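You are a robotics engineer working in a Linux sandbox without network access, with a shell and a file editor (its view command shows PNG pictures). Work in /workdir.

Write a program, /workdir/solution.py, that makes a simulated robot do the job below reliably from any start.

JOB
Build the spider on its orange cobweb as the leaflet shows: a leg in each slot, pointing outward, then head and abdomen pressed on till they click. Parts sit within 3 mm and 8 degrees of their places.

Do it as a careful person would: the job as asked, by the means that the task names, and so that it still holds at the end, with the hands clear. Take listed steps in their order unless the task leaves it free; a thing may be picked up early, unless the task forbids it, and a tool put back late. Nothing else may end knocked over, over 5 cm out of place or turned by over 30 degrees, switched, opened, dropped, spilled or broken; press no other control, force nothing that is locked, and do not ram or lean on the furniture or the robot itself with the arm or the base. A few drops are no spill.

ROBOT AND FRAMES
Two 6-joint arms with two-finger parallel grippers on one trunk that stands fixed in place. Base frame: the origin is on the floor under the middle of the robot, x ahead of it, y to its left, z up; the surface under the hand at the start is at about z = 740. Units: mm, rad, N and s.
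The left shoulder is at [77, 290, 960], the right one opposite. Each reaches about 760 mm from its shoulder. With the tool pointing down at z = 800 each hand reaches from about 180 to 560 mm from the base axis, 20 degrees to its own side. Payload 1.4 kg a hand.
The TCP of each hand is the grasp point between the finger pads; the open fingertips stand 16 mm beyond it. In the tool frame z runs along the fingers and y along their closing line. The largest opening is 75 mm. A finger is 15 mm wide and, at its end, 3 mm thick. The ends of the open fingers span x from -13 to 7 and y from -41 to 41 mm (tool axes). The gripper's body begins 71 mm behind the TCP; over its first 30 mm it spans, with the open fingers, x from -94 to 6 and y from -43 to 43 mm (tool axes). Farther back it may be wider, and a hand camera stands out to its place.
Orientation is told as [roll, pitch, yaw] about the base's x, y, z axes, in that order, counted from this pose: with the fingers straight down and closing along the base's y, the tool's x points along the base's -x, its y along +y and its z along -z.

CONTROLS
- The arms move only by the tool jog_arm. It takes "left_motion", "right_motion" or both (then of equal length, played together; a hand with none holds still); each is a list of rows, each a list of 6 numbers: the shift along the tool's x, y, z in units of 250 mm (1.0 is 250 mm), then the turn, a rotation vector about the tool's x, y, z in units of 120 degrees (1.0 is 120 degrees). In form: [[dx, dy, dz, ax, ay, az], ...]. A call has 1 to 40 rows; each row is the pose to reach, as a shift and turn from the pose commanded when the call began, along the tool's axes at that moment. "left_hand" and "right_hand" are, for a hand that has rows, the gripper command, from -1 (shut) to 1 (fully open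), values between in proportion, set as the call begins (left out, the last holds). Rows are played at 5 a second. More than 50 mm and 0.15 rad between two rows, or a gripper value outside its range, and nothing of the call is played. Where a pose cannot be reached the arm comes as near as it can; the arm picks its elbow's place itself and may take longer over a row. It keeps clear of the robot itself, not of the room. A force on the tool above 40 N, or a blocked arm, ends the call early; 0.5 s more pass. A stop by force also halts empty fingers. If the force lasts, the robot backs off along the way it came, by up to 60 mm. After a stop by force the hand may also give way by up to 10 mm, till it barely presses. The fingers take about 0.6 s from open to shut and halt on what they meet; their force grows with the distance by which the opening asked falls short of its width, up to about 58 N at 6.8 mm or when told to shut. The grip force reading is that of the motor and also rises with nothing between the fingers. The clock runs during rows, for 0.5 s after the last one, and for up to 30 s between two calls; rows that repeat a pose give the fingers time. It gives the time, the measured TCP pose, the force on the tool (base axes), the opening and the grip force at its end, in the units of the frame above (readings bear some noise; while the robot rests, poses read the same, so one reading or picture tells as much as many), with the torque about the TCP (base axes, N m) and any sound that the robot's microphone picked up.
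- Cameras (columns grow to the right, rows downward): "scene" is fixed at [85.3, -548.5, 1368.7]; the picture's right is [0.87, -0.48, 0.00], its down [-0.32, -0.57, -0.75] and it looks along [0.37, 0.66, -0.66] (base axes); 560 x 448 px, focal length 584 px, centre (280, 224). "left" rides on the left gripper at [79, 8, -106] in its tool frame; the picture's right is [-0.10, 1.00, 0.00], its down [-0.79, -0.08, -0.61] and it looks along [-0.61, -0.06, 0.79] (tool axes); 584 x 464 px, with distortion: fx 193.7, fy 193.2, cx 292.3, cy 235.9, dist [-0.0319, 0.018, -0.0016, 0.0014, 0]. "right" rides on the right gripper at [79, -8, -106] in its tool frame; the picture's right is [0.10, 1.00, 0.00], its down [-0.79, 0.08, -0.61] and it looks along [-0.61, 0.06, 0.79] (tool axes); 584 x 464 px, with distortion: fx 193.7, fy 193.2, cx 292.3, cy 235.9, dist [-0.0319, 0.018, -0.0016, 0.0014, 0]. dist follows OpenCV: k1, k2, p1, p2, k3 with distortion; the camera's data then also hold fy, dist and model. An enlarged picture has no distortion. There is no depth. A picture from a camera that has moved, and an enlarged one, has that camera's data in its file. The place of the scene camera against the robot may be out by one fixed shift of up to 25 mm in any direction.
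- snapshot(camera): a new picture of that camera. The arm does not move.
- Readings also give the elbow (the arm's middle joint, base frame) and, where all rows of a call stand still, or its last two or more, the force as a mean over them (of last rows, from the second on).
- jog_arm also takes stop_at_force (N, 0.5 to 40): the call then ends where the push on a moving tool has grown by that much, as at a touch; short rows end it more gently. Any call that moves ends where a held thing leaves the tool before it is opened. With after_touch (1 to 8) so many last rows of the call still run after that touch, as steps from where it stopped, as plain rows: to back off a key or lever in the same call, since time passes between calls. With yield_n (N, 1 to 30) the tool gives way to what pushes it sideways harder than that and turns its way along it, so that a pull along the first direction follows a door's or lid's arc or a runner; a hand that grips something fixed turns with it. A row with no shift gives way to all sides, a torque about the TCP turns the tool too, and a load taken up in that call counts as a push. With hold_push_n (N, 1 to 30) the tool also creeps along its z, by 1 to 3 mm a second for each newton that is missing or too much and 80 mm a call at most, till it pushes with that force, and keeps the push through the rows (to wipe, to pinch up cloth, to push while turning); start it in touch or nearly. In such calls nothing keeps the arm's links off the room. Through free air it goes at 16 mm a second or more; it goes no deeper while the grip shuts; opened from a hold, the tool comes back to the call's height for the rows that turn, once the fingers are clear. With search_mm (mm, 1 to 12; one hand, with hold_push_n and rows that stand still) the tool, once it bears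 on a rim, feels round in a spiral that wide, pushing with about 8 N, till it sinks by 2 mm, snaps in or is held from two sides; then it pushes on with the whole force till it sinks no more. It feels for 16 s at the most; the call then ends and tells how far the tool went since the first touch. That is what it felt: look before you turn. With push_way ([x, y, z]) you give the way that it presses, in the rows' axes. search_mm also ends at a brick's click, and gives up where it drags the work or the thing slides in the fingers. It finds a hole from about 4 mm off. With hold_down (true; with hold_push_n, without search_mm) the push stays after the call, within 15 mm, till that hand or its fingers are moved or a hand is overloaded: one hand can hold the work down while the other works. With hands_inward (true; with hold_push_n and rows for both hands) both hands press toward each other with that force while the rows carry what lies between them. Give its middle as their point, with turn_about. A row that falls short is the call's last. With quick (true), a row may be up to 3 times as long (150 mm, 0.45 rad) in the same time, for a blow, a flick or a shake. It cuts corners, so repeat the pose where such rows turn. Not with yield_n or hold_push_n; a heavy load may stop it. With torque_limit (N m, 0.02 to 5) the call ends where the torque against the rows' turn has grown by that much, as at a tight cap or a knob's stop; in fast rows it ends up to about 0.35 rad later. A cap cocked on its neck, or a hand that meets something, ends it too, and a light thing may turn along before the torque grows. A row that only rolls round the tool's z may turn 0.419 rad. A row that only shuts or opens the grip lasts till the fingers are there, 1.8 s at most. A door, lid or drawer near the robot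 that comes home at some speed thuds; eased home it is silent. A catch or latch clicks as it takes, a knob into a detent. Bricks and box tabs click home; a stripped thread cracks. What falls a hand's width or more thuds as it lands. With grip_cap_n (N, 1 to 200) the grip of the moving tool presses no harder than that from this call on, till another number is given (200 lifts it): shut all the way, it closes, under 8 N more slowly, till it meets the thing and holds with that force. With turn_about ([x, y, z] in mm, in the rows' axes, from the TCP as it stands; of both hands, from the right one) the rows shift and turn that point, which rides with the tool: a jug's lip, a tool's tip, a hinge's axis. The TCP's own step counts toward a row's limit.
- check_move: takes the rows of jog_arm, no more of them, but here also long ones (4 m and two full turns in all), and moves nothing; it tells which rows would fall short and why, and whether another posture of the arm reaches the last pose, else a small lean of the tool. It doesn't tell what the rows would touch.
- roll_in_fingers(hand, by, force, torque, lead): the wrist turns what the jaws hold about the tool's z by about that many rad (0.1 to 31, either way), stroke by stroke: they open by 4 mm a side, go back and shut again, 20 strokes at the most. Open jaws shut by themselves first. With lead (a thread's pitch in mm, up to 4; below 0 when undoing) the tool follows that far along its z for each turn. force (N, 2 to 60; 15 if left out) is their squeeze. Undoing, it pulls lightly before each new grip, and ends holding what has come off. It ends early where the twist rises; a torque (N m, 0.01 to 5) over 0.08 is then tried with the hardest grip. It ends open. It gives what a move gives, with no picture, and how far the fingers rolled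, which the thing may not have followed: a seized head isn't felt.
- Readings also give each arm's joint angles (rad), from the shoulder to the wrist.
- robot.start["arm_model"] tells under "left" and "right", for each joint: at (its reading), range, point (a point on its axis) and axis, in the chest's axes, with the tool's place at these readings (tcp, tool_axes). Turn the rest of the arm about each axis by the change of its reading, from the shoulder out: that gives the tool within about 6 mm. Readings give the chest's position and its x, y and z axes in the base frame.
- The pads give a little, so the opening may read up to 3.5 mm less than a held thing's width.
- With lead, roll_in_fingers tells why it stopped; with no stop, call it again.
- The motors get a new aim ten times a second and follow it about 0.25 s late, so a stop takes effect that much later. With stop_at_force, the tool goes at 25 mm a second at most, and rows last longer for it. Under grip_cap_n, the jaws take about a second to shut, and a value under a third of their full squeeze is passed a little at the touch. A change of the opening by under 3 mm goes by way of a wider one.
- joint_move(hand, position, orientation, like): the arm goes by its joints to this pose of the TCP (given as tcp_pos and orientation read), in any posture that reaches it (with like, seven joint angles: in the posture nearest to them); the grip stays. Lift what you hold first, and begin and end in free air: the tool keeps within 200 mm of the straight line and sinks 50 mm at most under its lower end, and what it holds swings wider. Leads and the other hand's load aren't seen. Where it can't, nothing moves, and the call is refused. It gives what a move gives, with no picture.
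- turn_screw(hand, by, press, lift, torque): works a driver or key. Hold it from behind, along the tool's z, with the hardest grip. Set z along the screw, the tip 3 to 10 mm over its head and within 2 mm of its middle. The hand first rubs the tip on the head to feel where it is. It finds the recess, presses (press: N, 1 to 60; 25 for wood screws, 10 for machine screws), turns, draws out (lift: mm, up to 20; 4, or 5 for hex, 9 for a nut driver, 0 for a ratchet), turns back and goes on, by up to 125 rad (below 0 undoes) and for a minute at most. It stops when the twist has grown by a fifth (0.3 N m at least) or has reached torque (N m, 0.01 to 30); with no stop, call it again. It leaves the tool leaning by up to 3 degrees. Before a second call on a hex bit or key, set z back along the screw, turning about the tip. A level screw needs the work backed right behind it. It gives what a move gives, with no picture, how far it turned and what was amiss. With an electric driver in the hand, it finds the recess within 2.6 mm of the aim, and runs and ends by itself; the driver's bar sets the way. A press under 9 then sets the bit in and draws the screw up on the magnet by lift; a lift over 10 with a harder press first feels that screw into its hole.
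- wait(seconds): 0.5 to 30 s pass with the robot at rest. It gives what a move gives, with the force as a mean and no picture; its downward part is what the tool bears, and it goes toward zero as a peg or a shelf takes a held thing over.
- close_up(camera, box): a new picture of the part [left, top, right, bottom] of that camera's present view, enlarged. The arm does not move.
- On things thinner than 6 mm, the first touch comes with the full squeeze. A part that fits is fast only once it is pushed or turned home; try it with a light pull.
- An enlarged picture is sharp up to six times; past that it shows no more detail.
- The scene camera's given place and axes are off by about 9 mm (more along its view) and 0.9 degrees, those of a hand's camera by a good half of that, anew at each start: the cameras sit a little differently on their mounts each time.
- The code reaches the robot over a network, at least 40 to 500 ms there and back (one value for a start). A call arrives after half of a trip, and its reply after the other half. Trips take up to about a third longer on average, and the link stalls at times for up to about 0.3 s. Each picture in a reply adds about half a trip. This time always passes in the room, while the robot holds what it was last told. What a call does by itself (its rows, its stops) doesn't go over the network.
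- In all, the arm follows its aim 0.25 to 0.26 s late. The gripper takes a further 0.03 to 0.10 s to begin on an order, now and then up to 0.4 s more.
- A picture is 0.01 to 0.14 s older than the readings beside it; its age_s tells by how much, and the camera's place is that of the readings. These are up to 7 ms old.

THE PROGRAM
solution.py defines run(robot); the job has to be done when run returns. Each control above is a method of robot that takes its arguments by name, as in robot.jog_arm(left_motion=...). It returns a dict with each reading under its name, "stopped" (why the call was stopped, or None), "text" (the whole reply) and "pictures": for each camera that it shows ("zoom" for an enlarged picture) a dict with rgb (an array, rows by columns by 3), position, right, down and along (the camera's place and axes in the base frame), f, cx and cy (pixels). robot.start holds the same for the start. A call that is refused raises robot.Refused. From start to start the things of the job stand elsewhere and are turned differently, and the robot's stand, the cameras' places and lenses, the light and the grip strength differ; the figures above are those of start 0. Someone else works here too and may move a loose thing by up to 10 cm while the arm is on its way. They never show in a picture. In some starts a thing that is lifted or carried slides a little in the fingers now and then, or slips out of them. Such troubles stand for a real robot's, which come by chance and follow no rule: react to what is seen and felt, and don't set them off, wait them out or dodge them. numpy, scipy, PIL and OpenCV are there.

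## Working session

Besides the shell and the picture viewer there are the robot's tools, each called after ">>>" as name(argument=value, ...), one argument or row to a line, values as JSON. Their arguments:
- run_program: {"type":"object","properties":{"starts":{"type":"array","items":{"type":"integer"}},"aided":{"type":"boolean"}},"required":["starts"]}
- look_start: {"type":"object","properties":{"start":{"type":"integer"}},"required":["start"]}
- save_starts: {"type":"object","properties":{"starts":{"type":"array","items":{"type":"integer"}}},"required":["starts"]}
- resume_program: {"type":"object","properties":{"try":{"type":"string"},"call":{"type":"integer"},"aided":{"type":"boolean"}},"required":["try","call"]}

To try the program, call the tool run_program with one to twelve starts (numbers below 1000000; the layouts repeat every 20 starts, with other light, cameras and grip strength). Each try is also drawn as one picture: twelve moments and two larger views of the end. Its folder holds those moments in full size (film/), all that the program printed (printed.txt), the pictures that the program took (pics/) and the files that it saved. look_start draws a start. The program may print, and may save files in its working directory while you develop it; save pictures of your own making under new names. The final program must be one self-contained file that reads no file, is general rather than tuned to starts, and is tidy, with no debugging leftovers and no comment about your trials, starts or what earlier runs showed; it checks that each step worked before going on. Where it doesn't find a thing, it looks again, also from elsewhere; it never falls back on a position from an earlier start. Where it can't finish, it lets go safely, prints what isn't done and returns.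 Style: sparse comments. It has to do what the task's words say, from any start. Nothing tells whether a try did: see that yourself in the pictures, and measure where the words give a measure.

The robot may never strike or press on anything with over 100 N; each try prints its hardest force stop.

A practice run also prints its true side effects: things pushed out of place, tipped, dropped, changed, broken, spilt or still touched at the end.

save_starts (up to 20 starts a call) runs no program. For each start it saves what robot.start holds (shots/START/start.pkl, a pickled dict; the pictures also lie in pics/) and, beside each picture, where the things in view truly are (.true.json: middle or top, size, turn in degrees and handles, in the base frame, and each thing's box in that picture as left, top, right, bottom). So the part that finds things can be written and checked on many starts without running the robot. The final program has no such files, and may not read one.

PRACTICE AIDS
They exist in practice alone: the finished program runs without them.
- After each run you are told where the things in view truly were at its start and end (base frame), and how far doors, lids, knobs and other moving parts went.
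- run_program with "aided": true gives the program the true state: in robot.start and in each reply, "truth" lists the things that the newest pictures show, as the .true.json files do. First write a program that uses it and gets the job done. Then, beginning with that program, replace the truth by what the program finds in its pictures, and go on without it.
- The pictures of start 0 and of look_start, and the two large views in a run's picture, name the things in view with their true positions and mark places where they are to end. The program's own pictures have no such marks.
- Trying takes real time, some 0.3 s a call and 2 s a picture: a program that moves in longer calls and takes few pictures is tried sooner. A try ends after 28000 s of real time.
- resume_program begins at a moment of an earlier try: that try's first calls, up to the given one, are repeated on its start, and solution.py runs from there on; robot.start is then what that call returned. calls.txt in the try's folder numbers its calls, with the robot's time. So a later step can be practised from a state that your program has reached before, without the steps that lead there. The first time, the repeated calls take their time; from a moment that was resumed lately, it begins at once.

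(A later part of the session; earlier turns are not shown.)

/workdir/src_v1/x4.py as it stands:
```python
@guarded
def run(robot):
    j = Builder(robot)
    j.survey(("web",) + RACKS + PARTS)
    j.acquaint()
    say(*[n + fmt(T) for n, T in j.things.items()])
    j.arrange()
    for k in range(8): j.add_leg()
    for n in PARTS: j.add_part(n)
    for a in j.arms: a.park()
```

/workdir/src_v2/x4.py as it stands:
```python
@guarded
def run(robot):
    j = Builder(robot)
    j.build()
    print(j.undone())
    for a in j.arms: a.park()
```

```bash
cd /workdir; ls; wc -l src/*.py; cat build.sh; cat src/x8.py; cat src/x4.py
```

```text
build.sh
dev.py
dump.py
g1.py
g2.py
g3.py
g4.py
g5.py
g6.py
g7.py
g8.py
g9.py
h1.py
h2.py
h3.py
k2.py
k3.py
k4.py
k5.py
k6.py
k7.py
keep_x5.py
kin0.py
kin1.py
mont.py
o1.py
o2.py
p1.py
p2.py
p3.py
pics
probe1.pkl
q1.py
q2.py
q3.py
q4.py
q5.py
r1.py
r2.py
r3.py
replay.py
runs
s1.py
s2.py
s3.py
s4.py
shots
solution.py
src
src_v1
src_v2
start0
t1.py
tab.py
u1.py
u2.py
u3.py
u4.py
u_carve.py
    98 src/a_geom.py
   231 src/b_fit.py
   260 src/c_models.py
   213 src/d_find.py
    14 src/e1.py
    28 src/e2.py
    20 src/e3.py
    23 src/e4.py
    50 src/e_chain.py
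   261 src/f_arm.py
   100 src/g_look.py
   234 src/h_plan.py
   515 src/i_build.py
    77 src/old_legs.py
     6 src/x1.py
    15 src/x2.py
    21 src/x3.py
     5 src/x4.py
    10 src/x5.py
    23 src/x6.py
    60 src/x7.py
    29 src/x8.py
    41 src/xlib.py
    31 src/z_debug.py
  2365 total
#!/bin/sh
cd /workdir && cat src/[a-w]_*.py src/z_debug.py ${1:+src/$1.py} > solution.py && python3 -c "import ast;ast.parse(open('solution.py').read())" && wc -l solution.py
def inject(j, rng, wanted):
    """lets go of the held thing at a random moment of its way; wanted: numbers of the holds"""
    play, seen = Arm.play, {}
    def f(arm, poses, opening=None, **o):
        h = j.hold
        if h and h.arm is arm and opening is None and not o and arm.clasped and h.name != "stray" and (h.slot is not None or h.name in PARTS or not seen):
            if id(h) not in seen: seen[id(h)] = [h, int(rng.integers(6, 45)) if (h.name, sum(v[0].name == h.name for v in seen.values())) in wanted else 10 ** 6]
            left = seen[id(h)][1]
            seen[id(h)][1] -= len(poses)
            if 0 <= left < len(poses) or (left < 100 and poses[-1][2, 3] < 822 and poses[-1][2, 3] < arm.aim[2, 3] - 5):
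                left = min(left, len(poses) - 1); seen[id(h)][1] = 10 ** 6
                if left: play(arm, poses[:left])
                w = arm.clasped
                say('LET FALL', h.name, fmt(h.place)); print('let fall', h.name)
                play(arm, [arm.aim] * 4, w + 18); play(arm, [arm.aim] * 4, 0)
                arm.clasped = w
                raise Trouble("injected")
        return play(arm, poses, opening, **o)
    Arm.play = f

@guarded
def run(robot):
    j = Builder(robot)
    rng = np.random.default_rng(int(robot.start["left_tcp_pos"][0] * 10) + SEED)
    inject(j, rng, WANTED(rng))
    j.build()
    print(j.undone())
SEED = 0
WANTED = lambda rng: [("leg", int(k)) for k in rng.choice(8, 2, replace=False)]
@guarded
def run(robot):
    j = Builder(robot)
    j.build()
    print(j.undone())
```

```bash
cd /workdir; cat src/i_build.py
```

```text
# ---------------------------------------------------------------- handling

SLOT_DEPTH = DISC - PLATE - TAB[0][2]
BERTH_DEPTH = RACK[1][2] - TAB[0][2]
PEG_DEPTH = PEG - NECK
NUDGES = ((0, 0), (0, 0), (-1, 0), (1, 0), (0, 0), (0, 1), (0, -1), (-2, 0), (2, 0))
ALONG_PADS = np.array([1, 0, 1, 0, 1, 0])


class Hold:
    """A thing in a hand, with its pose in the tool's axes."""

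    def __init__(self, arm, name, T):
        self.arm, self.name, self.T = arm, name, T
        self.slot, self.passable, self.tries = None, False, 0

    @property
    def place(self):
        return self.arm.tool @ self.T

    @property
    def ray(self):
        """The camera's line of sight to it, in its own axes."""
        return unit(15 * EZ - (inv(self.T) @ self.arm.mount)[:3, 3])

    def sideways(self, mm):
        cov = np.diag(spread(0.1, 0.1) ** 2)
        cov[:3, :3] += mm ** 2 * (np.eye(3) - np.outer(self.ray, self.ray))
        return cov

    def doubt(self, mm, deg):
        """It can slide along the pads and turn about their closing line; a round part also about its own axis."""
        across = np.outer(self.T[1, :3], self.T[1, :3])
        cov = np.zeros((6, 6))
        cov[:3, :3] = mm ** 2 * (np.eye(3) - across) + 0.5 ** 2 * across
        cov[3:, 3:] = (deg ** 2 * (across + 3 * np.outer(EZ, EZ)) + 0.5 ** 2 * np.eye(3)) * DEG ** 2
        return cov


def between_pads(arm, T, G):
    """Pose in the hand of a leg seen at T, once the pads have squared it up to the grasp G."""
    return inv(twist(untwist(inv(T @ G) @ arm.tool) * ALONG_PADS)) @ inv(G)


class Handler(Planner):
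    def __init__(self, robot):
        super().__init__(robot)
        self.hold, self.view = None, None

    def see(self, arm, name, at, radius, mm):
        """Takes a picture and tells where the charted thing is in it, expecting it within mm."""
        self.view = arm.picture(at, radius)
        T = inv(arm.camera) @ self.things[name]
        if name in PARTS:
            r = settle_part(self.view, name, T, spread((10, 10, 0.6), (0.7, 0.7, 15)), mm)
        elif name == "stray":
            r = search(self.view, leg_model, T, spread(3, 2), mm)
        else:
            model = rack_model(self.racked[name]) if name in RACKS else web_and_slots
            r = search(self.view, model, T, spread(8, 1.5), mm, enough=0.6)
            if r.share < 0.3:
                r = search(self.view, model, T, spread(16, 3), 35, (0, -5, 5), 3, 0.5)
        say(name, '%.2f %d' % (r.share, r.hits), untwist(inv(T) @ r.T) / spread(1, 1))
        # The web's pattern repeats, so one that has been shifted is looked for anew.
        moved = name == "web" and norm((inv(T) @ r.T)[:2, 3]) > max(mm, 15)
        if moved or r.share < (0.4 if name in PARTS else 0.3):
            if name not in RACKS:
                del self.things[name]
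            raise Trouble(f"the {name} is not where it was")
        if name in Chart.MARKS:
            self.chart.sighted(arm, name, r)
        else:
            self.chart.put(name, arm.camera @ r.T)
        return arm.camera @ r.T

    def leg_shows(self, arm, T):
        dark = colour_at(self.view, inv(arm.camera) @ T, LEG_SPINE[8:], lambda c: ramp(bright(c), 130, 100))
        say('leg shows', len(dark), dark.mean() if len(dark) else 0)
        return len(dark) < 5 or dark.mean() > 0.5

    def in_hand(self, model, sigma, mm):
        """Fits the held thing in the last picture."""
        arm = self.hold.arm
        T = inv(arm.mount) @ self.hold.T
        r = search(self.view, model, T, sigma, mm)
        if self.hold.name in PARTS:
            r = fit(self.view, lambda eye: model(eye, "any"), r.T, sigma, reaches=(5, 4, 3, 3))
        say('in hand', '%.2f %d' % (r.share, r.hits), untwist(inv(T) @ r.T) / spread(1, 1), arm.width)
        r.T = arm.mount @ r.T
        return r

    def clasp(self, arm, name):
        arm.grip(0)
        if not -4 < arm.width - WIDTH[name] < 3:
            raise Trouble(f"the grip on the {name} reads {arm.width:.0f} mm")
        arm.clasped = arm.width

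    def take_leg(self, arm, rack, y, G):
        berth = pose(y * EY)
        leg = self.things[rack] @ berth
        arm.travel(leg @ G, 26)
        arm.hover(leg @ G, 50)
        leg = self.see(arm, rack, apply(leg, (8, -y / 3, 22)), 85, 14) @ berth
        if not self.leg_shows(arm, leg):
            self.racked[rack].remove(y)
            raise Trouble("a leg is missing from its rack")
        arm.lower(shifted(leg @ G, 36 * EZ), leg @ G)
        self.clasp(arm, "leg")
        leg = self.see(arm, rack, apply(leg, (8, 0, 22)), 60, 4) @ berth
        self.racked[rack].remove(y)
        self.hold = Hold(arm, "leg", between_pads(arm, leg, G))
        say('held', untwist(G @ self.hold.T) / spread(1, 1), arm.width)
        arm.rise(26)

    def take(self, arm, name, G):
        T = self.things[name]
        radius = 100 if name == "web" else 50
        arm.travel(T @ G, WIDTH[name] + 16)
        arm.hover(T @ G, 65 if name == "web" else 50)
        seen = self.see(arm, name, apply(T, 15 * EZ), radius, 20)
        if abs(heading(inv(T) @ seen)) > 12 * DEG or norm((seen - T)[:2, 3]) > 28:
            raise Trouble(f"the {name} stands otherwise than charted")
        T = seen
        arm.lower(shifted(T @ G, 36 * EZ), T @ G)
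        self.clasp(arm, name)
        if name == "web":
            T = self.see(arm, name, apply(T, 15 * EZ), radius, 5)
            return inv(arm.tool) @ T
        self.hold = Hold(arm, name, inv(arm.tool) @ self.things.pop(name))
        self.hold.T[1, 3] = 0
        arm.rise(50)
        self.view = arm.picture(apply(self.hold.place, 15 * EZ), 45)
        self.hold.T = self.in_hand(MODELS[name], self.hold.doubt(3, 2), 5).T
        say('held', untwist(G @ self.hold.T) / spread(1, 1), arm.width)
        return self.hold.T

    def set_down(self, arm, name, held, goal, opening):
        if name == "web":
            arm.move(shifted(arm.aim, 7 * EZ), shifted(goal @ inv(held), 7 * EZ), step=10)
        else:
            arm.travel(goal @ inv(held))
            arm.lower(arm.eased(shifted(goal @ inv(held), 36 * EZ), 0.04), shifted(goal @ inv(held), 9 * EZ))
        for _ in range(3):
            arm.press(4, 8)
            if arm.load > 3.5:
                break
        say('set down', fmt(arm.tool @ held), arm.load, arm.width)
        self.chart.put(name, arm.tool @ held)
        self.leave(arm, opening)

    def leave(self, arm, opening):
        arm.let_go(opening)
        self.hold = None
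        arm.rise(48)

    def carry(self, name, goal):
        space = self.space(name, extra=[self.legs_on(self.things["web"])])
        merit = self.merit(name, goal, space, 12, self.merit(name, self.things[name], space, 16))
        if merit.max() < 0.1:
            raise Trouble(f"found no way to move the {name}")
        arm, G = self.best(name, merit)
        say('CARRY', name, arm.name, fmt(self.things[name]), fmt(goal), '%.0f' % (lean_of(G) / DEG))
        self.make_way(arm)
        held = self.take(arm, name, G)
        self.things.pop(name, None)
        self.set_down(arm, name, held, goal, WIDTH[name] + 12)
        self.see(arm, name, apply(self.things[name], 15 * EZ), 100 if name == "web" else 50, 8)

    def put_aside(self):
        """Sets the held thing down on a free place, from which it can be taken afresh."""
        hold, web = self.hold, self.things["web"]
        name, here, opening = hold.name if hold.name in PARTS else "stray", hold.place, WIDTH[hold.name] + 12
        edgewise = name == "stray" and abs(hold.T[1, 1]) > 0.7
        if name in PARTS:
            here, wanted = levelled(here), self.seat_merit(name, web)
        else:
            # A leg held by its flat sides is let go leaning, so that it keels over.
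            R = facing(0) @ rot(EX * 25 * DEG) @ hold.T[:3, :3] if edgewise else rot(EX * np.pi / 2 * -np.sign(hold.T[2, 1]))
            here = pose((*here[:2, 3], TABLE - (LEG_BULK @ R[2]).min()), R)
            wanted, opening = (1.0, 60) if edgewise else (1.0 * PASSABLE, opening)
        take = np.zeros((2, len(GRASPS[name])))
        take[self.arms.index(hold.arm), np.argmin([norm(untwist(hold.T @ G) / spread(10, 10)) for G in GRASPS[name]])] = 1
        goal = self.parking(name, here, take, wanted, web)
        say('ASIDE', name, fmt(goal), edgewise)
        self.set_down(hold.arm, name, hold.T, goal, opening)
        if edgewise:
            del self.things[name]

    def insert(self, base, seat, depth):
        """Brings the held thing down over its seat on base till it has entered."""
        def goal(gap, nudge=(0, 0)):
            return shifted(T @ seat @ pose((*nudge, 0)), (depth + gap) * EZ) @ inv(hold.T)

        def miss(nudge):
            return norm(apply(inv(T @ seat) @ hold.place, TAB[0][2] * EZ * leg)[:2] - nudge)

        def height():
            return (inv(T @ seat) @ hold.place)[2, 3]

        hold, T, clicks = self.hold, self.things[base], self.link.clicks
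        arm, leg = hold.arm, hold.name == "leg"
        arm.travel(goal(0))
        T = self.see(arm, base, apply(T @ seat, (0, 0, 20)), 110, 20)
        if leg:
            r = self.in_hand(tab_model, hold.sideways(1.0), 2.5)
            if r.share < 0.6:
                r = self.in_hand(tab_model, hold.sideways(5.0), 9)
            if r.share > 0.6:
                hold.T = r.T
        else:
            self.in_hand(MODELS[hold.name], hold.doubt(1, 1), 2.5)
        arm.lower(arm.eased(goal(50)), arm.eased(goal(28)))
        T = self.see(arm, base, apply(hold.place, (0, 0, 8 if leg else -10)), 65 if leg else 80, 8)
        arm.lower(goal(6), step=6)
        for nudge in NUDGES:
            T = self.see(arm, base, apply(hold.place, (0, 0, 8 if leg else 0)), 50 if leg else 70, 4)
            if miss((0, 0)) > 7:
                raise Trouble(f"the {hold.name} is not over its seat")
            for _ in range(4):
                arm.move(goal(3, nudge), step=4)
                if miss(nudge) < 0.9:
                    break
            say('aimed', nudge, untwist(inv(T @ seat) @ hold.place) / spread(1, 1))
            arm.press(4, 11 if leg else 8)
            say('DOWN', untwist(inv(T @ seat) @ hold.place) / spread(1, 1), arm.reading("contact_force"), self.link.clicks > clicks)
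            if base == "web":
                self.chart.loosen(base, 3, 2)
            if (2 < height() < depth - 2) if leg else self.link.clicks == clicks and height() < depth + 2:
                arm.press(8 if leg else 12, 6)
                say('MORE', height(), arm.load)
            if self.link.clicks > clicks or height() < (4 if leg else depth - 5):
                return
            if leg and abs(height() - depth + 0.8) > 1.5:
                # Resting on the rim tells how far along the line of sight it really is.
                hold.T = hold.T @ pose(hold.ray * np.clip((depth - 0.8 - height()) / hold.ray[2], -2, 6))
                say('along', height())
            arm.move(goal(6), step=4)
        raise Trouble(f"the {hold.name} would not go in")


# ---------------------------------------------------------------- getting back a fallen leg

# Where the left camera goes, counted from what it looks at; the right one mirrors it.
VANTAGES = ((-40, 190, 280), (-40, 40, 320), (-180, 110, 270))


class Retriever(Handler):
    def tour(self, vantages, back=0.0):
        """Pictures from several sides with their cameras' poses: of the stand, or of the table that far short of it."""
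        shots = []
        for arm in self.arms:
            self.make_way(arm)
            for offset in vantages:
                web = self.things["web"][:3, 3]
                target = np.maximum(web - back * EX, (270, -np.inf, TABLE))
                arm.move(arm.overhead(arm.aim), arm.vantage(target, np.multiply(offset, (1, arm.side, 1))), step=35, opening=75)
                camera = arm.camera
                if not back:
                    seen = self.see(arm, "web", web + 15 * EZ, 125, 20)
                    camera = self.things["web"] @ inv(seen) @ arm.camera
                    shots.append((self.view, camera, self.things["web"]))
                shots.append((arm.picture(), camera, self.things["web"]))
        return [(view, self.things["web"] @ inv(web) @ camera) for view, camera, web in shots]

    def hunt_leg(self):
        shots = []
        for vantages, back in ((VANTAGES, 0), (VANTAGES[:2], 150)):
            shots += self.tour(vantages, back)
            known = [self.cloud(n) for n in self.things if n != "web"] + [self.legs_on(self.things["web"])]
            T = trace_leg(shots, np.vstack(known), self.area)
            if T is not None:
                break
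        else:
            return False
        say('FOUND', fmt(T @ pose(LEG_MIDDLE)))
        for base, key, seat in self.homes():
            if at_home(self.things[base] @ seat, T):
                self.legs_in(base).append(key)
                return True
        self.things["stray"] = T
        return True

    def take_stray(self):
        T, space = self.things["stray"], self.space("stray", above=PLATE + 1)
        merit = self.merit("stray", T, space, 12, 1.0 * (lean_of(T @ GRASPS["stray"]) < 36 * DEG))
        if merit.max() < 0.05:
            del self.things["stray"]
            raise Trouble("found no way to take the fallen leg")
        arm, G = self.best("stray", merit + (merit > 0.25) * ((STRAY_WAYS == "hip") + 0.6 * PASSABLE))
        way = STRAY_WAYS[np.argmin(np.abs(GRASPS["stray"] - G).sum((1, 2)))]
        out = self.way_out(T @ G, space)
        say('STRAY', arm.name, way, '%.2f' % merit.max(), lean_of(T @ G) / DEG, out)
        self.make_way(arm)
        arm.travel(backed(T @ G, 50), 20)
        arm.lower(arm.eased(backed(T @ G, 50), 0.04))
        T = self.see(arm, "stray", apply(T, LEG_MIDDLE), 60, 10)
        del self.things["stray"]
        arm.lower(backed(T @ G, 36), backed(T @ G, -1.5))
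        say('reached', untwist(inv(T @ G) @ arm.tool) / spread(1, 1), arm.load)
        self.clasp(arm, "stray")
        self.hold = Hold(arm, "leg" if way == "hip" else "stray", between_pads(arm, T, G))
        self.hold.passable = way == arm.name
        arm.move(shifted(arm.aim, out), step=6)
        arm.rise(40)

    def hand_over(self):
        """The other hand takes the leg by its hip."""
        hold, giver = self.hold, self.hold.arm
        taker, side = self.arms[giver is self.arms[0]], giver.side
        seats = np.array([self.things[base] @ seat for base, _, seat in self.homes()])
        slots = np.array([base == "web" for base, _, _ in self.homes()])
        merit = self.ease(seats[:, None] @ GRASPS["leg"])[self.arms.index(taker)] * (0.3 + 0.7 * slots[:, None])
        G = GRASPS["leg"][np.argmax(merit.max(0))]
        R = rot(EZ * -10 * side * DEG) @ rot(EY * -15 * DEG) @ rot(EX * 50 * side * DEG)
        giver.move(giver.overhead(giver.aim), pose((400, 30 * side, 905), R) @ pose(-LEG_MIDDLE) @ inv(hold.T))
        self.view = giver.picture(apply(hold.place, LEG_MIDDLE), 55)
        r = self.in_hand(leg_model, spread(3, 4), 8)
        if r.share > 0.4:
            hold.T = r.T
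        leg, shots = hold.place, []
        for across in (-40, 25, 0):
            taker.move(leg @ G @ pose((0, across * side, -60)), opening=40)
            shots.append((taker.picture(apply(leg, LEG_MIDDLE), 65), taker.camera))
        view, camera = shots[0]
        r = fit_shots(shots, leg_model, camera @ search(view, leg_model, inv(camera) @ leg, spread(6, 3), 18, keep=3).T)
        say('taker sees', '%.2f' % r.share, untwist(inv(leg) @ r.T) / spread(1, 1))
        if r.share < 0.35:
            raise Trouble(f"the {taker.name} hand cannot make out the leg")
        taker.move(backed(r.T @ G, 36), r.T @ G, step=8)
        self.clasp(taker, "leg")
        self.hold = Hold(taker, "leg", between_pads(taker, r.T, G))
        say('held', untwist(G @ self.hold.T) / spread(1, 1), taker.width)
        giver.grip(25)
        giver.move(backed(giver.aim, 50), step=10)
        giver.picture(apply(self.hold.place, LEG_MIDDLE), 70)
        giver.park()


def at_home(seat, T):
    return np.linalg.norm(apply(inv(seat) @ T, LEG_SPINE) - LEG_SPINE, axis=1).max() < 3.5


# ---------------------------------------------------------------- the job

class Builder(Retriever):
    def __init__(self, robot):
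        super().__init__(robot)
        self.arranged, self.inspected, self.vain_hunts = False, False, 0

    def acquaint(self):
        """Lets each arm see its own rack and the web from where it will work."""
        for arm in self.arms[::-1]:
            self.make_way(arm)
            rack = max(RACKS, key=lambda n: self.things[n][1, 3] * arm.side)
            for name, W in ((rack, self.things[rack] @ pose((10, 0, 115), facing(0))),
                            ("web", pose(self.things["web"][:3, 3] + [-15, 0, 125], facing(-arm.side * 70 * DEG)))):
                arm.move(arm.overhead(arm.aim), arm.eased(W))
                self.see(arm, name, self.things[name][:3, 3] + 15 * EZ, 105, 30)
        self.area = self.extent()
        say(*[n + fmt(T) for n, T in self.things.items()])

    def arrange(self):
        """Moves the stand to where the arms reach all of it, clearing its way first."""
        goal = self.stand_place()
        if goal is not self.things["web"]:
            for name in PARTS:
                if self.in_lane(name, goal):
                    self.carry(name, self.aside(name, goal))
            self.carry("web", goal)
        self.arranged = True

    def fetch_leg(self):
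        merit, slot, rack, y, arm, G = min(self.leg_plan(self.things["web"]), key=lambda step: step[1])
        say('LEG', arm.name, y, slot, '%.2f %.0f' % (merit, lean_of(G) / DEG))
        self.make_way(arm)
        self.take_leg(arm, rack, y, G)
        self.hold.slot = slot

    def fit_leg(self):
        """Into its slot; failing that into another slot, a berth of a rack, or onto the table."""
        hold, arm, homes = self.hold, self.hold.arm, self.homes()
        ease = self.ease(np.array([self.things[base] @ seat @ inv(hold.T) for base, _, seat in homes]))[self.arms.index(arm)]
        rank = [e + (base == "web") * (hold.tries < 3) * (1 + (key == hold.slot)) * (e > 0.15)
                for e, (base, key, _) in zip(ease, homes)]
        if ease.max() < 0.1:
            return self.put_aside()
        base, key, seat = homes[int(np.argmax(rank))]
        say('INTO', base, key)
        self.insert(base, seat, SLOT_DEPTH if base == "web" else BERTH_DEPTH)
        arm.let_go(14)
        self.hold = None
        self.legs_in(base).append(key)
        arm.rise(48)
        leg = self.see(arm, base, apply(self.things[base] @ seat, (15, 0, 30)), 70, 5) @ seat
        if not self.leg_shows(arm, leg):
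            self.legs_in(base).remove(key)
            raise Trouble("the leg did not stay where it was put")

    def inspect(self):
        """Looks the legs over before the head shuts them in."""
        shots = self.tour(VANTAGES[:1])[::2]
        self.inspected = True
        for slot in range(8):
            seat = self.things["web"] @ LEG_SEATS[slot]
            r = fit_shots(shots, leg_model, seat)
            say('inspect', slot, '%.2f' % r.share, untwist(inv(seat) @ r.T) / spread(1, 1))
            if r.share < 0.35 or not at_home(seat, r.T):
                self.filled.remove(slot)

    def fetch_part(self, name):
        web = self.things["web"]
        merit = self.merit(name, self.things[name], self.space(name), 16, self.seat_merit(name, web))
        if merit.max() < FAIR:
            return self.carry(name, self.aside(name, web))
        arm, G = self.best(name, merit)
        say('PART', name, arm.name, '%.2f %.0f' % (merit.max(), lean_of(G) / DEG))
        self.make_way(arm)
        self.take(arm, name, G)

    def fit_part(self):
        name, arm, clicks = self.hold.name, self.hold.arm, self.link.clicks
        self.insert("web", SEATS[name], PEG_DEPTH)
        for force in (18, 24, 30, 30, 0, 20, 30, 30, 0, 30, 30):
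            if self.link.clicks > clicks:
                break
            if force:
                arm.press(force, 6)
            else:
                # Opening lets it right itself on the peg.
                arm.let_go(WIDTH[name] + 6)
                self.clasp(arm, name)
            say('PRESS', force, untwist(inv(self.things["web"] @ SEATS[name]) @ self.hold.place) / spread(1, 1), arm.reading("contact_force"), self.link.clicks > clicks)
        arm.let_go(WIDTH[name] + 6)
        self.hold = None
        if self.link.clicks > clicks:
            self.fitted.append(name)
        arm.rise(48)
        if name not in self.fitted:
            raise Trouble(f"the {name} did not click")
        T = self.see(arm, "web", apply(self.things["web"] @ SEATS[name], (0, 0, 0)), 80, 5) @ SEATS[name]
        T = inv(arm.camera) @ T
        r = search(self.view, MODELS[name], T, spread(3, 4), 5)
        say('CHECK', '%.2f' % r.share, untwist(inv(T) @ r.T) / spread(1, 1))

    def undone(self):
        return [f"{8 - len(self.filled)} of the legs"] * (len(self.filled) < 8) + [n for n in PARTS if n not in self.fitted]

    def place_held(self):
        hold = self.hold
        hold.tries += 1
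        self.make_way(hold.arm)
        if hold.tries > (3 if hold.name == "leg" else 2) or (hold.name == "stray" and not hold.passable):
            return self.put_aside()
        {"leg": self.fit_leg, "stray": self.hand_over}.get(hold.name, self.fit_part)()

    def step(self):
        loose = [n for n in PARTS if n not in self.fitted]
        self.survey(["web", *RACKS] + [n for n in loose if not (self.hold and self.hold.name == n)])
        if self.area is None:
            return self.acquaint()
        if self.hold:
            return self.place_held()
        if "stray" in self.things:
            return self.take_stray()
        racked = sum(map(len, self.racked.values()))
        if racked + len(self.filled) < 8 and not (racked and self.vain_hunts):
            if not self.hunt_leg():
                self.vain_hunts += 1
                raise Trouble("could not find a leg that is missing")
        elif not self.arranged or self.worth(self.things["web"]) < 0.2:
            self.arrange()
        elif racked:
            self.fetch_leg()
        elif not self.inspected:
            self.inspect()
        else:
            self.fetch_part(loose[0])

    def recover(self):
        """Opens any hand that is not meant to hold something, and lifts both clear."""
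        if self.hold and (self.hold.arm.emptied or self.hold.arm.clasped is None):
            say('DROPPED', self.hold.name)
            self.hold = None
        for arm in self.arms:
            if not (self.hold and self.hold.arm is arm):
                arm.clasped = None
                if arm.reading("gripper_force") > 15:
                    arm.let_go(arm.width + 8)
            if arm.tool[2, 3] < CRUISE - 10:
                arm.move(arm.overhead(arm.aim), step=10)

    def attempt(self, action):
        try:
            action()
            return True
        except Trouble as trouble:
            print("Setback:", trouble)
            say('TROUBLE', trouble)
            self.setbacks += 1
            if action != self.recover and not self.attempt(self.recover):
                self.attempt(self.recover)
            return False

    def build(self):
        for _ in range(100):
            if not self.undone() or self.setbacks > 14 or self.vain_hunts > 2:
                break
            self.attempt(self.step)
        for _ in range(3):
            if self.hold and "web" in self.things:
                self.attempt(self.put_aside)
        for arm in self.arms:
            self.attempt(arm.park)
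```

```bash
cd /workdir; cat src/a_geom.py src/e_chain.py src/f_arm.py src/g_look.py src/z_debug.py
```

```text
import itertools

import cv2
import numpy as np
from scipy.ndimage import gaussian_filter, gaussian_filter1d, map_coordinates
from scipy.optimize import linear_sum_assignment
from scipy.spatial import cKDTree
from scipy.spatial.transform import Rotation

TABLE = 740.0
HANDS = ("left", "right")
DOWN = np.diag([-1.0, 1.0, -1.0])
DEG = np.pi / 180
EX, EY, EZ = np.eye(3)


# ---------------------------------------------------------------- geometry

def rot(v):
    return cv2.Rodrigues(np.asarray(v, float))[0]


def rotvec(R):
    return Rotation.from_matrix(R[:3, :3]).as_rotvec()


def pose(p=(0, 0, 0), R=None):
    T = np.eye(4)
    T[:3, 3] = p
    if R is not None:
        T[:3, :3] = R
    return T


def flat(x, y, yaw, z=TABLE):
    return pose((x, y, z), rot(EZ * yaw))


def inv(T):
    return pose(-T[:3, :3].T @ T[:3, 3], T[:3, :3].T)


def apply(T, X):
    return np.asarray(X, float) @ T[:3, :3].T + T[:3, 3]


def twist(v):
    return pose(v[:3], rot(v[3:]))


def untwist(T):
    return np.r_[T[:3, 3], rotvec(T)]


def shifted(T, d):
    return pose(d) @ T


def backed(T, mm):
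    return T @ pose(-mm * EZ)


def heading(T):
    return np.arctan2(T[1, 0] - T[0, 1], T[0, 0] + T[1, 1])


def tilt(T):
    return np.arccos(np.clip(T[2, 2], -1, 1))


def levelled(T, z=TABLE):
    return flat(T[0, 3], T[1, 3], heading(T), z)


def wrap(a):
    return (a + np.pi) % (2 * np.pi) - np.pi


def unit(v):
    return v / (np.linalg.norm(v, axis=-1, keepdims=True) + 1e-12)


def norm(v):
    return float(np.linalg.norm(v))


def facing(yaw, lean=0.0):
    """Tool axes with the hand camera looking along yaw and the fingers leaning that way."""
    return rot(EZ * yaw) @ rot(-EY * lean) @ DOWN


def ramp(x, a, b):
    return np.clip((x - a) / (b - a), 0, 1)


def spread(mm, deg):
    return np.r_[np.broadcast_to(mm, 3), np.broadcast_to(deg, 3) * DEG].astype(float)



# ---------------------------------------------------------------- kinematics

class Chain:
    """Closed form of one arm: swing, shoulder, elbow, wrist, side and roll."""

    def __init__(self, model, chest):
        point = np.array(model["point"], float) + chest
        axis = unit(np.array(model["axis"][6], float))
        hub = point[6] + axis * ((point[5] - point[6]) @ axis)
        upper, fore = point[3] - point[1], point[4] - point[3]
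        self.base = np.r_[point[0, :2], point[1, 2]]
        self.offset = norm(point[1] - self.base)
        self.upper, self.fore, self.link = norm(upper), norm(fore), norm(hub - point[4])
        self.hub = np.array(model["tool_axes"], float) @ (hub - np.array(model["tcp"]) - chest)
        crook = model["at"][3] - np.arccos(unit(upper) @ unit(fore))
        span = np.array(model["range"], float)
        self.range = np.array([(-2.0, 2.0), span[1], (-1.0, span[3, 1] - crook), span[4] + crook,
                               span[5] - np.pi / 2, span[6]])

    def tool(self, q):
        T = pose(self.base, rot(EZ * q[0])) @ pose(self.offset * EX, rot(EY * q[1]))
        T = T @ pose(self.upper * EZ, rot(EY * q[2])) @ pose(self.fore * EZ, rot(EY * q[3]))
        return T @ pose(self.link * EZ, rot(EX * q[4]) @ rot(EZ * q[5])) @ pose(-self.hub)

    def solve(self, T):
        """Joint angles for any number of poses, and the room left to a limit (rad, or 100 mm of reach)."""
        hub = T[..., :3, 3] + T[..., :3, :3] @ self.hub - self.base
        swing = np.arctan2(hub[..., 1], hub[..., 0])
        c, s = np.cos(swing)[..., None], np.sin(swing)[..., None]
        out, across = c * T[..., 0, :3] + s * T[..., 1, :3], c * T[..., 1, :3] - s * T[..., 0, :3]
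        pitch = np.arctan2(out[..., 2], T[..., 2, 2]) % (2 * np.pi)
        r = np.hypot(hub[..., 0], hub[..., 1]) - self.offset - self.link * np.sin(pitch)
        z = hub[..., 2] - self.link * np.cos(pitch)
        far = np.hypot(r, z)
        elbow = np.arccos(np.clip((far ** 2 - self.upper ** 2 - self.fore ** 2) / (2 * self.upper * self.fore), -1, 1))
        shoulder = np.arctan2(r, z) - np.arctan2(self.fore * np.sin(elbow), self.upper + self.fore * np.cos(elbow))
        q = np.stack([swing, shoulder, elbow, pitch - shoulder - elbow, -np.arcsin(np.clip(across[..., 2], -1, 1)),
                      np.arctan2(across[..., 0], across[..., 1])], -1)
        return q, (self.upper + self.fore - far) / 100

    def room(self, T, slack=0.0):
        q, reach = self.solve(T)
        q = q - slack
        return np.minimum(np.minimum(q - self.range[:, 0], self.range[:, 1] - q).min(-1), reach)

    def offset_by(self, T, dq):
        q = self.solve(T)[0]
        return self.tool(q + dq) @ inv(self.tool(q)) @ T


# ---------------------------------------------------------------- one arm with its camera

ROW = np.r_[np.full(3, 250.0), np.full(3, 120 * DEG)]
CRUISE = TABLE + 140


class Trouble(Exception):
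    pass


class Link:
    """The robot, with its latest readings and a count of the clicks heard."""

    def __init__(self, robot):
        self.robot, self.readings, self.clicks = robot, dict(robot.start), 0

    def call(self, control, **arguments):
        try:
            reply = getattr(self.robot, control)(**arguments)
        except self.robot.Refused as refusal:
            raise Trouble(f"{control} was refused: {refusal}") from refusal
        self.readings.update(reply)
        self.clicks += any(word in str(reply.get("heard")) for word in ("snap", "click"))
        return reply


class Arm:
    def __init__(self, link, name):
        start = link.readings
        self.link, self.name, self.side = link, name, 1 if name == "left" else -1
        self.chain = Chain(start["arm_model"][name], np.array(start["chest position"], float))
        self.offsets, self.gain, self.calibrated = np.zeros(6), np.ones(3), False
        self.lens = View(start["pictures"][name])
        self.mount = inv(self.read) @ camera_pose(start["pictures"][name])
        self.command, self.doubt = self.read, 0.25
        self.clasped, self.shunned = None, []

    def reading(self, key):
        return np.array(self.link.readings[f"{self.name}_{key}"], float)

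    @property
    def read(self):
        return pose(self.reading("tcp_pos"), Rotation.from_euler("xyz", self.reading("orientation")).as_matrix() @ DOWN)

    @property
    def tool(self):
        return self.chain.offset_by(self.read, self.offsets)

    @property
    def aim(self):
        return self.chain.offset_by(self.command, self.offsets)

    @property
    def camera(self):
        return self.tool @ self.mount

    @property
    def width(self):
        return float(self.reading("width"))

    @property
    def load(self):
        return max(0.0, float(self.reading("contact_force")[2]))

    @property
    def emptied(self):
        return self.clasped is not None and self.width < self.clasped - 3

    def room(self, T):
        room = self.chain.room(T, self.offsets)
        for S in self.shunned:
            near = np.linalg.norm(T[..., :2, 3] - S[:2, 3], axis=-1) < 25
            alike = (T[..., :3, :3] * S[:3, :3]).sum((-1, -2)) > 2.96
            room = np.where(near & alike, np.minimum(room, 0.04), room)
        return room

    def eased(self, T, room=0.1):
        """T, tipped as little as needed to be within easy reach."""
        axis = rot(EZ * self.chain.solve(T)[0][0])[:, 1]
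        tips = [pose(T[:3, 3], rot(axis * a * DEG) @ T[:3, :3]) for a in sorted(range(-40, 41, 2), key=abs)]
        return tips[int(np.argmax(np.minimum(self.room(np.array(tips)), room)))]

    def line(self, A, B, step):
        """Poses from A to B: straight, but drawn in where that would overstretch the arm."""
        (a, b), ends = self.chain.solve(np.array([A, B]))
        n = int(max(1, np.ceil(norm(B[:3, 3] - A[:3, 3]) / step), np.ceil(np.abs(b - a)[[0, 4, 5]].sum() / 0.11),
                    np.ceil(abs((b - a)[1:4].sum()) / 0.06)))
        path = []
        for t in np.arange(1, n + 1) / n:
            T = pose(A[:3, 3] + t * (B[:3, 3] - A[:3, 3]), self.chain.tool(a + t * (b - a))[:3, :3])
            q, reach = self.chain.solve(T)
            lack = min(0.12, ends[0] + t * (ends[1] - ends[0])) - reach
            path.append(shifted(T, -105 * max(0.0, lack) * rot(EZ * q[0])[:, 0]))
        return path

    def play(self, poses, opening=None, **options):
        goal, poses = poses[-1], [self.chain.offset_by(T, -self.offsets) for T in poses]
        options[self.name + "_motion"] = [(untwist(inv(self.command) @ T) / ROW).tolist() for T in poses]
        if opening is not None:
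            options[self.name + "_hand"], self.clasped = float(np.clip(opening / 37.5 - 1, -1, 1)), None
        reply = self.link.call("jog_arm", **options)
        lag = untwist(inv(poses[-1]) @ self.read)
        # The commanded pose is not reported, so it is kept track of here.
        if "push_way" in options and not reply["stopped"]:
            way = np.array(options["push_way"])
            self.command, self.doubt = poses[-1] @ pose(way * (lag[:3] @ way + 2 + 0.42 * self.load)), 0.5
        elif reply["stopped"] or norm(lag / spread(7, 2.5)) > 1:
            self.command, self.doubt = self.read, 0.5
        else:
            self.command, self.doubt = poses[-1] @ twist(self.doubt * lag), max(0.25, 0.75 * self.doubt)
        if self.emptied:
            raise Trouble(f"the {self.name} hand lost what it held")
        if reply["stopped"] or ("push_way" not in options and norm(lag / spread(16, 6)) > 1):
            self.shunned.append(goal)
            raise Trouble(f"the {self.name} arm fell short: {reply['stopped'] or 'out of reach'}")

    def move(self, *goals, step=25.0, opening=None):
        """Goes through the goals in free air."""
        path = [self.aim]
        for T in goals:
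            path += self.line(path[-1], T, step)
        for k in range(1, len(path), 39):
            piece = path[k:k + 39]
            self.play(piece + piece[-1:], opening)
            opening = None

    def press(self, force, rows):
        """Sinks till it bears on something with that force."""
        self.play([self.aim] * rows, hold_push_n=force, push_way=(self.aim[:3, :3].T @ -EZ).tolist())

    def let_go(self, opening):
        """Stops pressing, then opens."""
        self.play([shifted(self.tool, 0.25 * self.load * EZ)] * 2)
        self.grip(opening)

    def rise(self, mm):
        self.move(shifted(self.aim, min(mm, 25) * EZ), self.eased(shifted(self.aim, mm * EZ), 0.08), step=8)

    def overhead(self, T):
        return self.eased(shifted(T, EZ * max(0.0, CRUISE - T[2, 3])))

    def travel(self, T, opening=None):
        """Up and across to above T."""
        if opening is not None and abs(opening - self.width) < 1:
            opening = None
        self.move(self.overhead(self.aim), self.overhead(T), opening=opening)

    def lower(self, *goals, step=10.0):
        self.move(*goals, step=step)
        if self.load > 12 and self.tool[2, 3] > goals[-1][2, 3] + 4:
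            raise Trouble(f"the {self.name} hand met something on its way down")

    def hover(self, T, height):
        self.lower(self.eased(shifted(T, height * EZ)), step=12)

    def park(self):
        T = pose((250, 390 * self.side, 960), facing(0))
        if norm(self.tool[:3, 3] - T[:3, 3]) > 60:
            self.move(self.overhead(self.aim), self.eased(T), step=35)

    def vantage(self, target, offset):
        """A pose with the camera about offset from target, and target clear of the fingers."""
        for back in range(0, 300, 15):
            eye = target + offset - back * EX
            yaw = 0.6 * np.arctan2(*(eye - self.chain.base)[1::-1])
            ahead = (target - eye) @ rot(EZ * yaw)
            R = facing(yaw, np.arctan2(ahead[0], -ahead[2]) - 9 * DEG)
            T = pose(eye - R @ self.mount[:3, 3], R)
            if self.room(T) > 0.08:
                break
        return T

    def grip(self, opening):
        self.play([self.aim] * 4, opening)

    def picture(self, at=None, radius=0.0, masked=True):
        """The whole view, or an enlargement round the point at."""
        if at is None:
            pic = self.link.call("snapshot", camera=self.name)["pictures"][self.name]
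        else:
            p = apply(inv(self.camera), at)
            size = np.array([self.lens.w, self.lens.h])
            half = size / 2 * np.clip(2 * radius * self.lens.f[0] * norm(p) / max(p[2], 20) ** 2 / size[1], 1 / 6, 0.9)
            middle = np.clip(self.lens.project(p), half + 1, size - half - 1)
            box = [int(round(v)) for v in np.r_[middle - half, middle + half]]
            pic = self.link.call("close_up", camera=self.name, box=box)["pictures"]["zoom"]
        view = View(pic, self.gain)
        if masked:
            view.mask = self.own_shape(view)
        return view

    def own_shape(self, view):
        mask = np.zeros((view.h, view.w), np.uint8)
        finger = np.stack([FINGER_NEAR, FINGER_NEAR * [1, 0, 1], FINGER_FAR], 1)
        pieces = [V for i in range(3) for V in both_fingers(finger[i:i + 2].reshape(-1, 3), self.width + 0.6)]
        for V in pieces + [lattice((-94, 8), (-58, 58), (-60, -104)), lattice((-80, -8), (-34, 34), (-100, -135))]:
            uv = np.clip(view.project(apply(inv(self.mount), V)), -3000, 3000)
            cv2.fillConvexPoly(mask, cv2.convexHull(np.round(uv).astype(np.int32)), 1)
        return cv2.dilate(mask, np.ones((5, 5), np.uint8))

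    def calibrate(self):
        """Finds where the camera really sits from the outline of the open fingers."""
        view = self.picture(apply(self.tool, (7, 0, -4)), 47, masked=False)
        model, T, way = finger_model(self.width), inv(self.mount), unit(self.mount[:3, 3])
        guesses = [search(view, model, T @ pose(d * way), spread(8, 0.4), 16, keep=3).T for d in (-12, -6, 0, 6, 12)]
        r = max((fit(view, model, S, spread(6, 0.4), T) for S in guesses), key=lambda r: r.hits)
        if r.share > 0.55:
            self.mount, self.calibrated = inv(r.T), True


class Chart:
    """Where things stand. Sightings of the web and the racks also teach the arms their joint offsets."""

    MARKS = ("web", "rack0", "rack1")

    def __init__(self, arms):
        self.arms, self.things = arms, {}
        self.cov = np.diag(np.r_[np.tile(np.array([0.8, 1.5, 2, 2.5, 2, 3]) * DEG, 2), np.ones(9)] ** 2)

    def index(self, name):
        return 12 + 3 * self.MARKS.index(name) + np.arange(3)

    def put(self, name, T):
        self.things[name] = T if name == "stray" else levelled(T)
        if name in self.MARKS:
            self.loosen(name, 60, 20)

    def loosen(self, name, mm, deg):
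        k = self.index(name)
        self.cov[k, k] += spread(mm, deg)[[0, 1, 5]] ** 2

    def sighted(self, arm, name, r):
        seen = arm.camera @ r.T
        if name not in self.things:
            self.put(name, seen)

        def gap(A, B):
            return np.r_[A[:3, 3] - B[:3, 3], rotvec(A[:3, :3] @ B[:3, :3].T)]

        joints = 6 * self.arms.index(arm) + np.arange(6)
        self.cov[joints, joints] += (0.12 * DEG) ** 2
        H = np.zeros((6, len(self.cov)))
        for k, dq in zip(joints, np.eye(6) * 1e-4):
            H[:, k] = gap(seen, arm.chain.offset_by(arm.read, arm.offsets + dq) @ arm.mount @ r.T) / 1e-4
        H[[0, 1, 5], self.index(name)] = 1
        turn, lever = np.kron(np.eye(2), seen[:3, :3]), np.eye(6)
        lever[:3, 3:] = np.cross(np.eye(3), seen[:3, 3] - arm.tool[:3, 3]).T
        noise = turn @ r.cov @ turn.T + lever @ np.diag(spread(1.2, 0.3) ** 2) @ lever.T
        surprise = gap(seen, self.things[name])
        if name == "web" and surprise @ np.linalg.solve(H @ self.cov @ H.T + noise, surprise) > 30:
            self.loosen(name, 30, 10)
        K = self.cov @ H.T @ np.linalg.inv(H @ self.cov @ H.T + noise)
        x = K @ surprise
        self.cov = self.cov - K @ H @ self.cov
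        for k, a in enumerate(self.arms):
            a.offsets = a.offsets + x[6 * k:6 * k + 6]
        for mark in set(self.MARKS) & set(self.things):
            T, d = self.things[mark], x[self.index(mark)]
            self.things[mark] = flat(T[0, 3] + d[0], T[1, 3] + d[1], heading(T) + d[2])


# ---------------------------------------------------------------- looking for the kit

RACKS = ("rack0", "rack1")
PARTS = ("head", "abdomen")
# x, y, z of the left hand, its heading and its lean in degrees; the right hand mirrors them.
LOOKOUTS = ((285, 125, 1050, -12, 20), (300, 140, 990, -10, 0), (400, 110, 980, -10, 22), (420, 170, 960, -80, 10),
            (330, 230, 970, -25, 10))


class Scout:
    def __init__(self, robot):
        self.link = Link(robot)
        self.arms = [Arm(self.link, name) for name in HANDS]
        self.chart = Chart(self.arms)
        self.things = self.chart.things
        self.racked = {}

    def balance(self, arm, view):
        """Takes the camera's colour cast from the palest things in its view."""
        c = view.rgb[(view.mask == 0) & (bright(view.rgb) < 250)]
        white = np.median(c[c.min(1) >= np.percentile(c.min(1), 88)], 0)
        arm.gain = arm.gain * np.array([1.07, 1.0, 0.94]) * white.mean() / white

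    def find_web(self, arm, view):
        for T in spot_web(view, arm.camera):
            r = fit(view, web_outline, T, spread(25, 4), reaches=pixels(view, T, (22, 14, 8, 4)))
            if r.share < 0.25 or not on_table(arm.camera, r, 70):
                continue
            near = arm.picture((arm.camera @ r.T)[:3, 3], 112)
            r = settle_web(near, r.T, spread(25, 4))
            T = post_side(near, r.T)
            if r.share > 0.4 and r.hits > 100 and T is not None and on_table(arm.camera, r, 45):
                self.chart.sighted(arm, "web", fit(near, web_and_slots, T, spread(25, 4), reaches=(3, 3)))
                return True
        return False

    def find_racks(self, arm, view):
        model, sigma = rack_model(BERTHS), spread(15, (2, 2, 6))
        for T in spot_racks(view, arm.camera):
            free = [n for n in RACKS if n not in self.things]
            middle = apply(arm.camera @ T, 20 * EX + 25 * EZ)
            if not free or any(norm(middle[:2] - self.things[n][:2, 3]) < 110 for n in RACKS if n not in free):
                continue
            near = arm.picture(middle, 110)
            guesses = [T @ pose(y * EY) for y in (0, -42, 42)]
            r = max((search(near, model, S, sigma, 14, (0, -4, 4), enough=0.6) for S in guesses), key=lambda r: r.hits)
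            r = fit(near, model, r.T, sigma, reaches=(5, 3, 3))
            filled = [colour_at(near, r.T, LEG_SPINE[8:] + y * EY, lambda c: ramp(bright(c), 130, 100)) for y in BERTHS]
            if r.share > 0.4 and on_table(arm.camera, r) and all(len(f) > 8 and f.mean() > 0.6 for f in filled):
                self.chart.sighted(arm, free[0], r)
                self.racked[free[0]] = list(BERTHS)

    def find_part(self, arm, view, name):
        sigma = spread((20, 20, 4), (1, 1, 20))
        for T in (spot_head if name == "head" else spot_abdomen)(view, arm.camera):
            p = (arm.camera @ T)[:3, 3]
            if any(norm(p[:2] - S[:2, 3]) < (90 if n == "web" else 30) for n, S in self.things.items()):
                continue
            if settle_part(view, name, T, sigma).share < 0.3:
                continue
            r = settle_part(arm.picture(p + 15 * EZ, 55), name, T, sigma)
            if r.share > 0.45 and on_table(arm.camera, r, 12):
                self.chart.put(name, arm.camera @ r.T)
                return

    def survey(self, wanted):
        """Looks from one place after another till all that is wanted is on the chart."""
        for x, y, z, yaw, lean in LOOKOUTS:
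            for arm in self.arms:
                if all(n in self.things for n in wanted) and all(a.calibrated for a in self.arms):
                    return
                self.make_way(arm)
                T = pose((x, y * arm.side, z), facing(yaw * arm.side * DEG, lean * DEG))
                fresh = not arm.calibrated
                arm.move(arm.overhead(arm.aim), arm.eased(T), step=35, opening=75 if fresh else None)
                if fresh:
                    arm.calibrate()
                    if not arm.calibrated:
                        continue
                view = arm.picture()
                if fresh:
                    self.balance(arm, view)
                    view.rgb *= np.float32(arm.gain)
                if fresh or "web" not in self.things:
                    self.find_web(arm, view)
                if not all(n in self.things for n in RACKS):
                    self.find_racks(arm, view)
                for name in PARTS:
                    if name in wanted and name not in self.things:
                        self.find_part(arm, view, name)
        missing = [n for n in wanted if n not in self.things]
        if missing:
            raise Trouble("could not find: " + ", ".join(missing))

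    def make_way(self, arm):
        for other in self.arms:
            if other is not arm:
                other.park()


# ---- development hooks
import pickle as _pk, time as _tm, traceback as _tb
np.set_printoptions(precision=2, suppress=True, linewidth=170)
LOG = []
_call = Link.call
def _logged(self, control, **a):
    try:
        r = _call(self, control, **a)
    except Exception as e:
        LOG.append((control, a, e.__class__.__name__ + ':' + str(e))); raise
    LOG.append((control, a, {k: ({c: {x: y for x, y in p.items() if x != 'rgb'} for c, p in v.items()} if k == 'pictures' else v) for k, v in r.items()}))
    return r
Link.call = _logged
SAID = []
def say(*a):
    SAID.append(' '.join(str(x) for x in ('#%d' % len(LOG),) + a))
    if ECHO: print(SAID[-1])
ECHO = False
def fmt(T): return '(%.1f %.1f %.1f y%.1f t%.1f)' % (T[0, 3], T[1, 3], T[2, 3] - TABLE, heading(T) / DEG, tilt(T) / DEG)
def guarded(f):
    def run(robot):
        t = _tm.process_time()
        try: f(robot)
        except Exception as e: SAID.append(_tb.format_exc()); print('#%d' % len(LOG), 'EXC', repr(e)[:200])
        finally:
            if type(robot).__name__ != 'Replay': open('said.txt', 'w').write('\n'.join(SAID) + '\n'); _pk.dump(({k: v for k, v in robot.start.items() if k != 'pictures'}, LOG), open('log.pkl', 'wb'))
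            print('calls', len(LOG), 'pics', sum(c[0] in ('snapshot', 'close_up') for c in LOG), 'cpu %.0f' % (_tm.process_time() - t))
    return run
def extra(o): return ' | '.join(l.replace('the force on the tool changed by as much as was asked; the commanded pose now lies on the row','')[:130] for l in o['text'].split('\n') if l.strip() and not l.startswith(('left_', 'right_', 'chest', 'time_s', 'left joints', 'right joints')))
```

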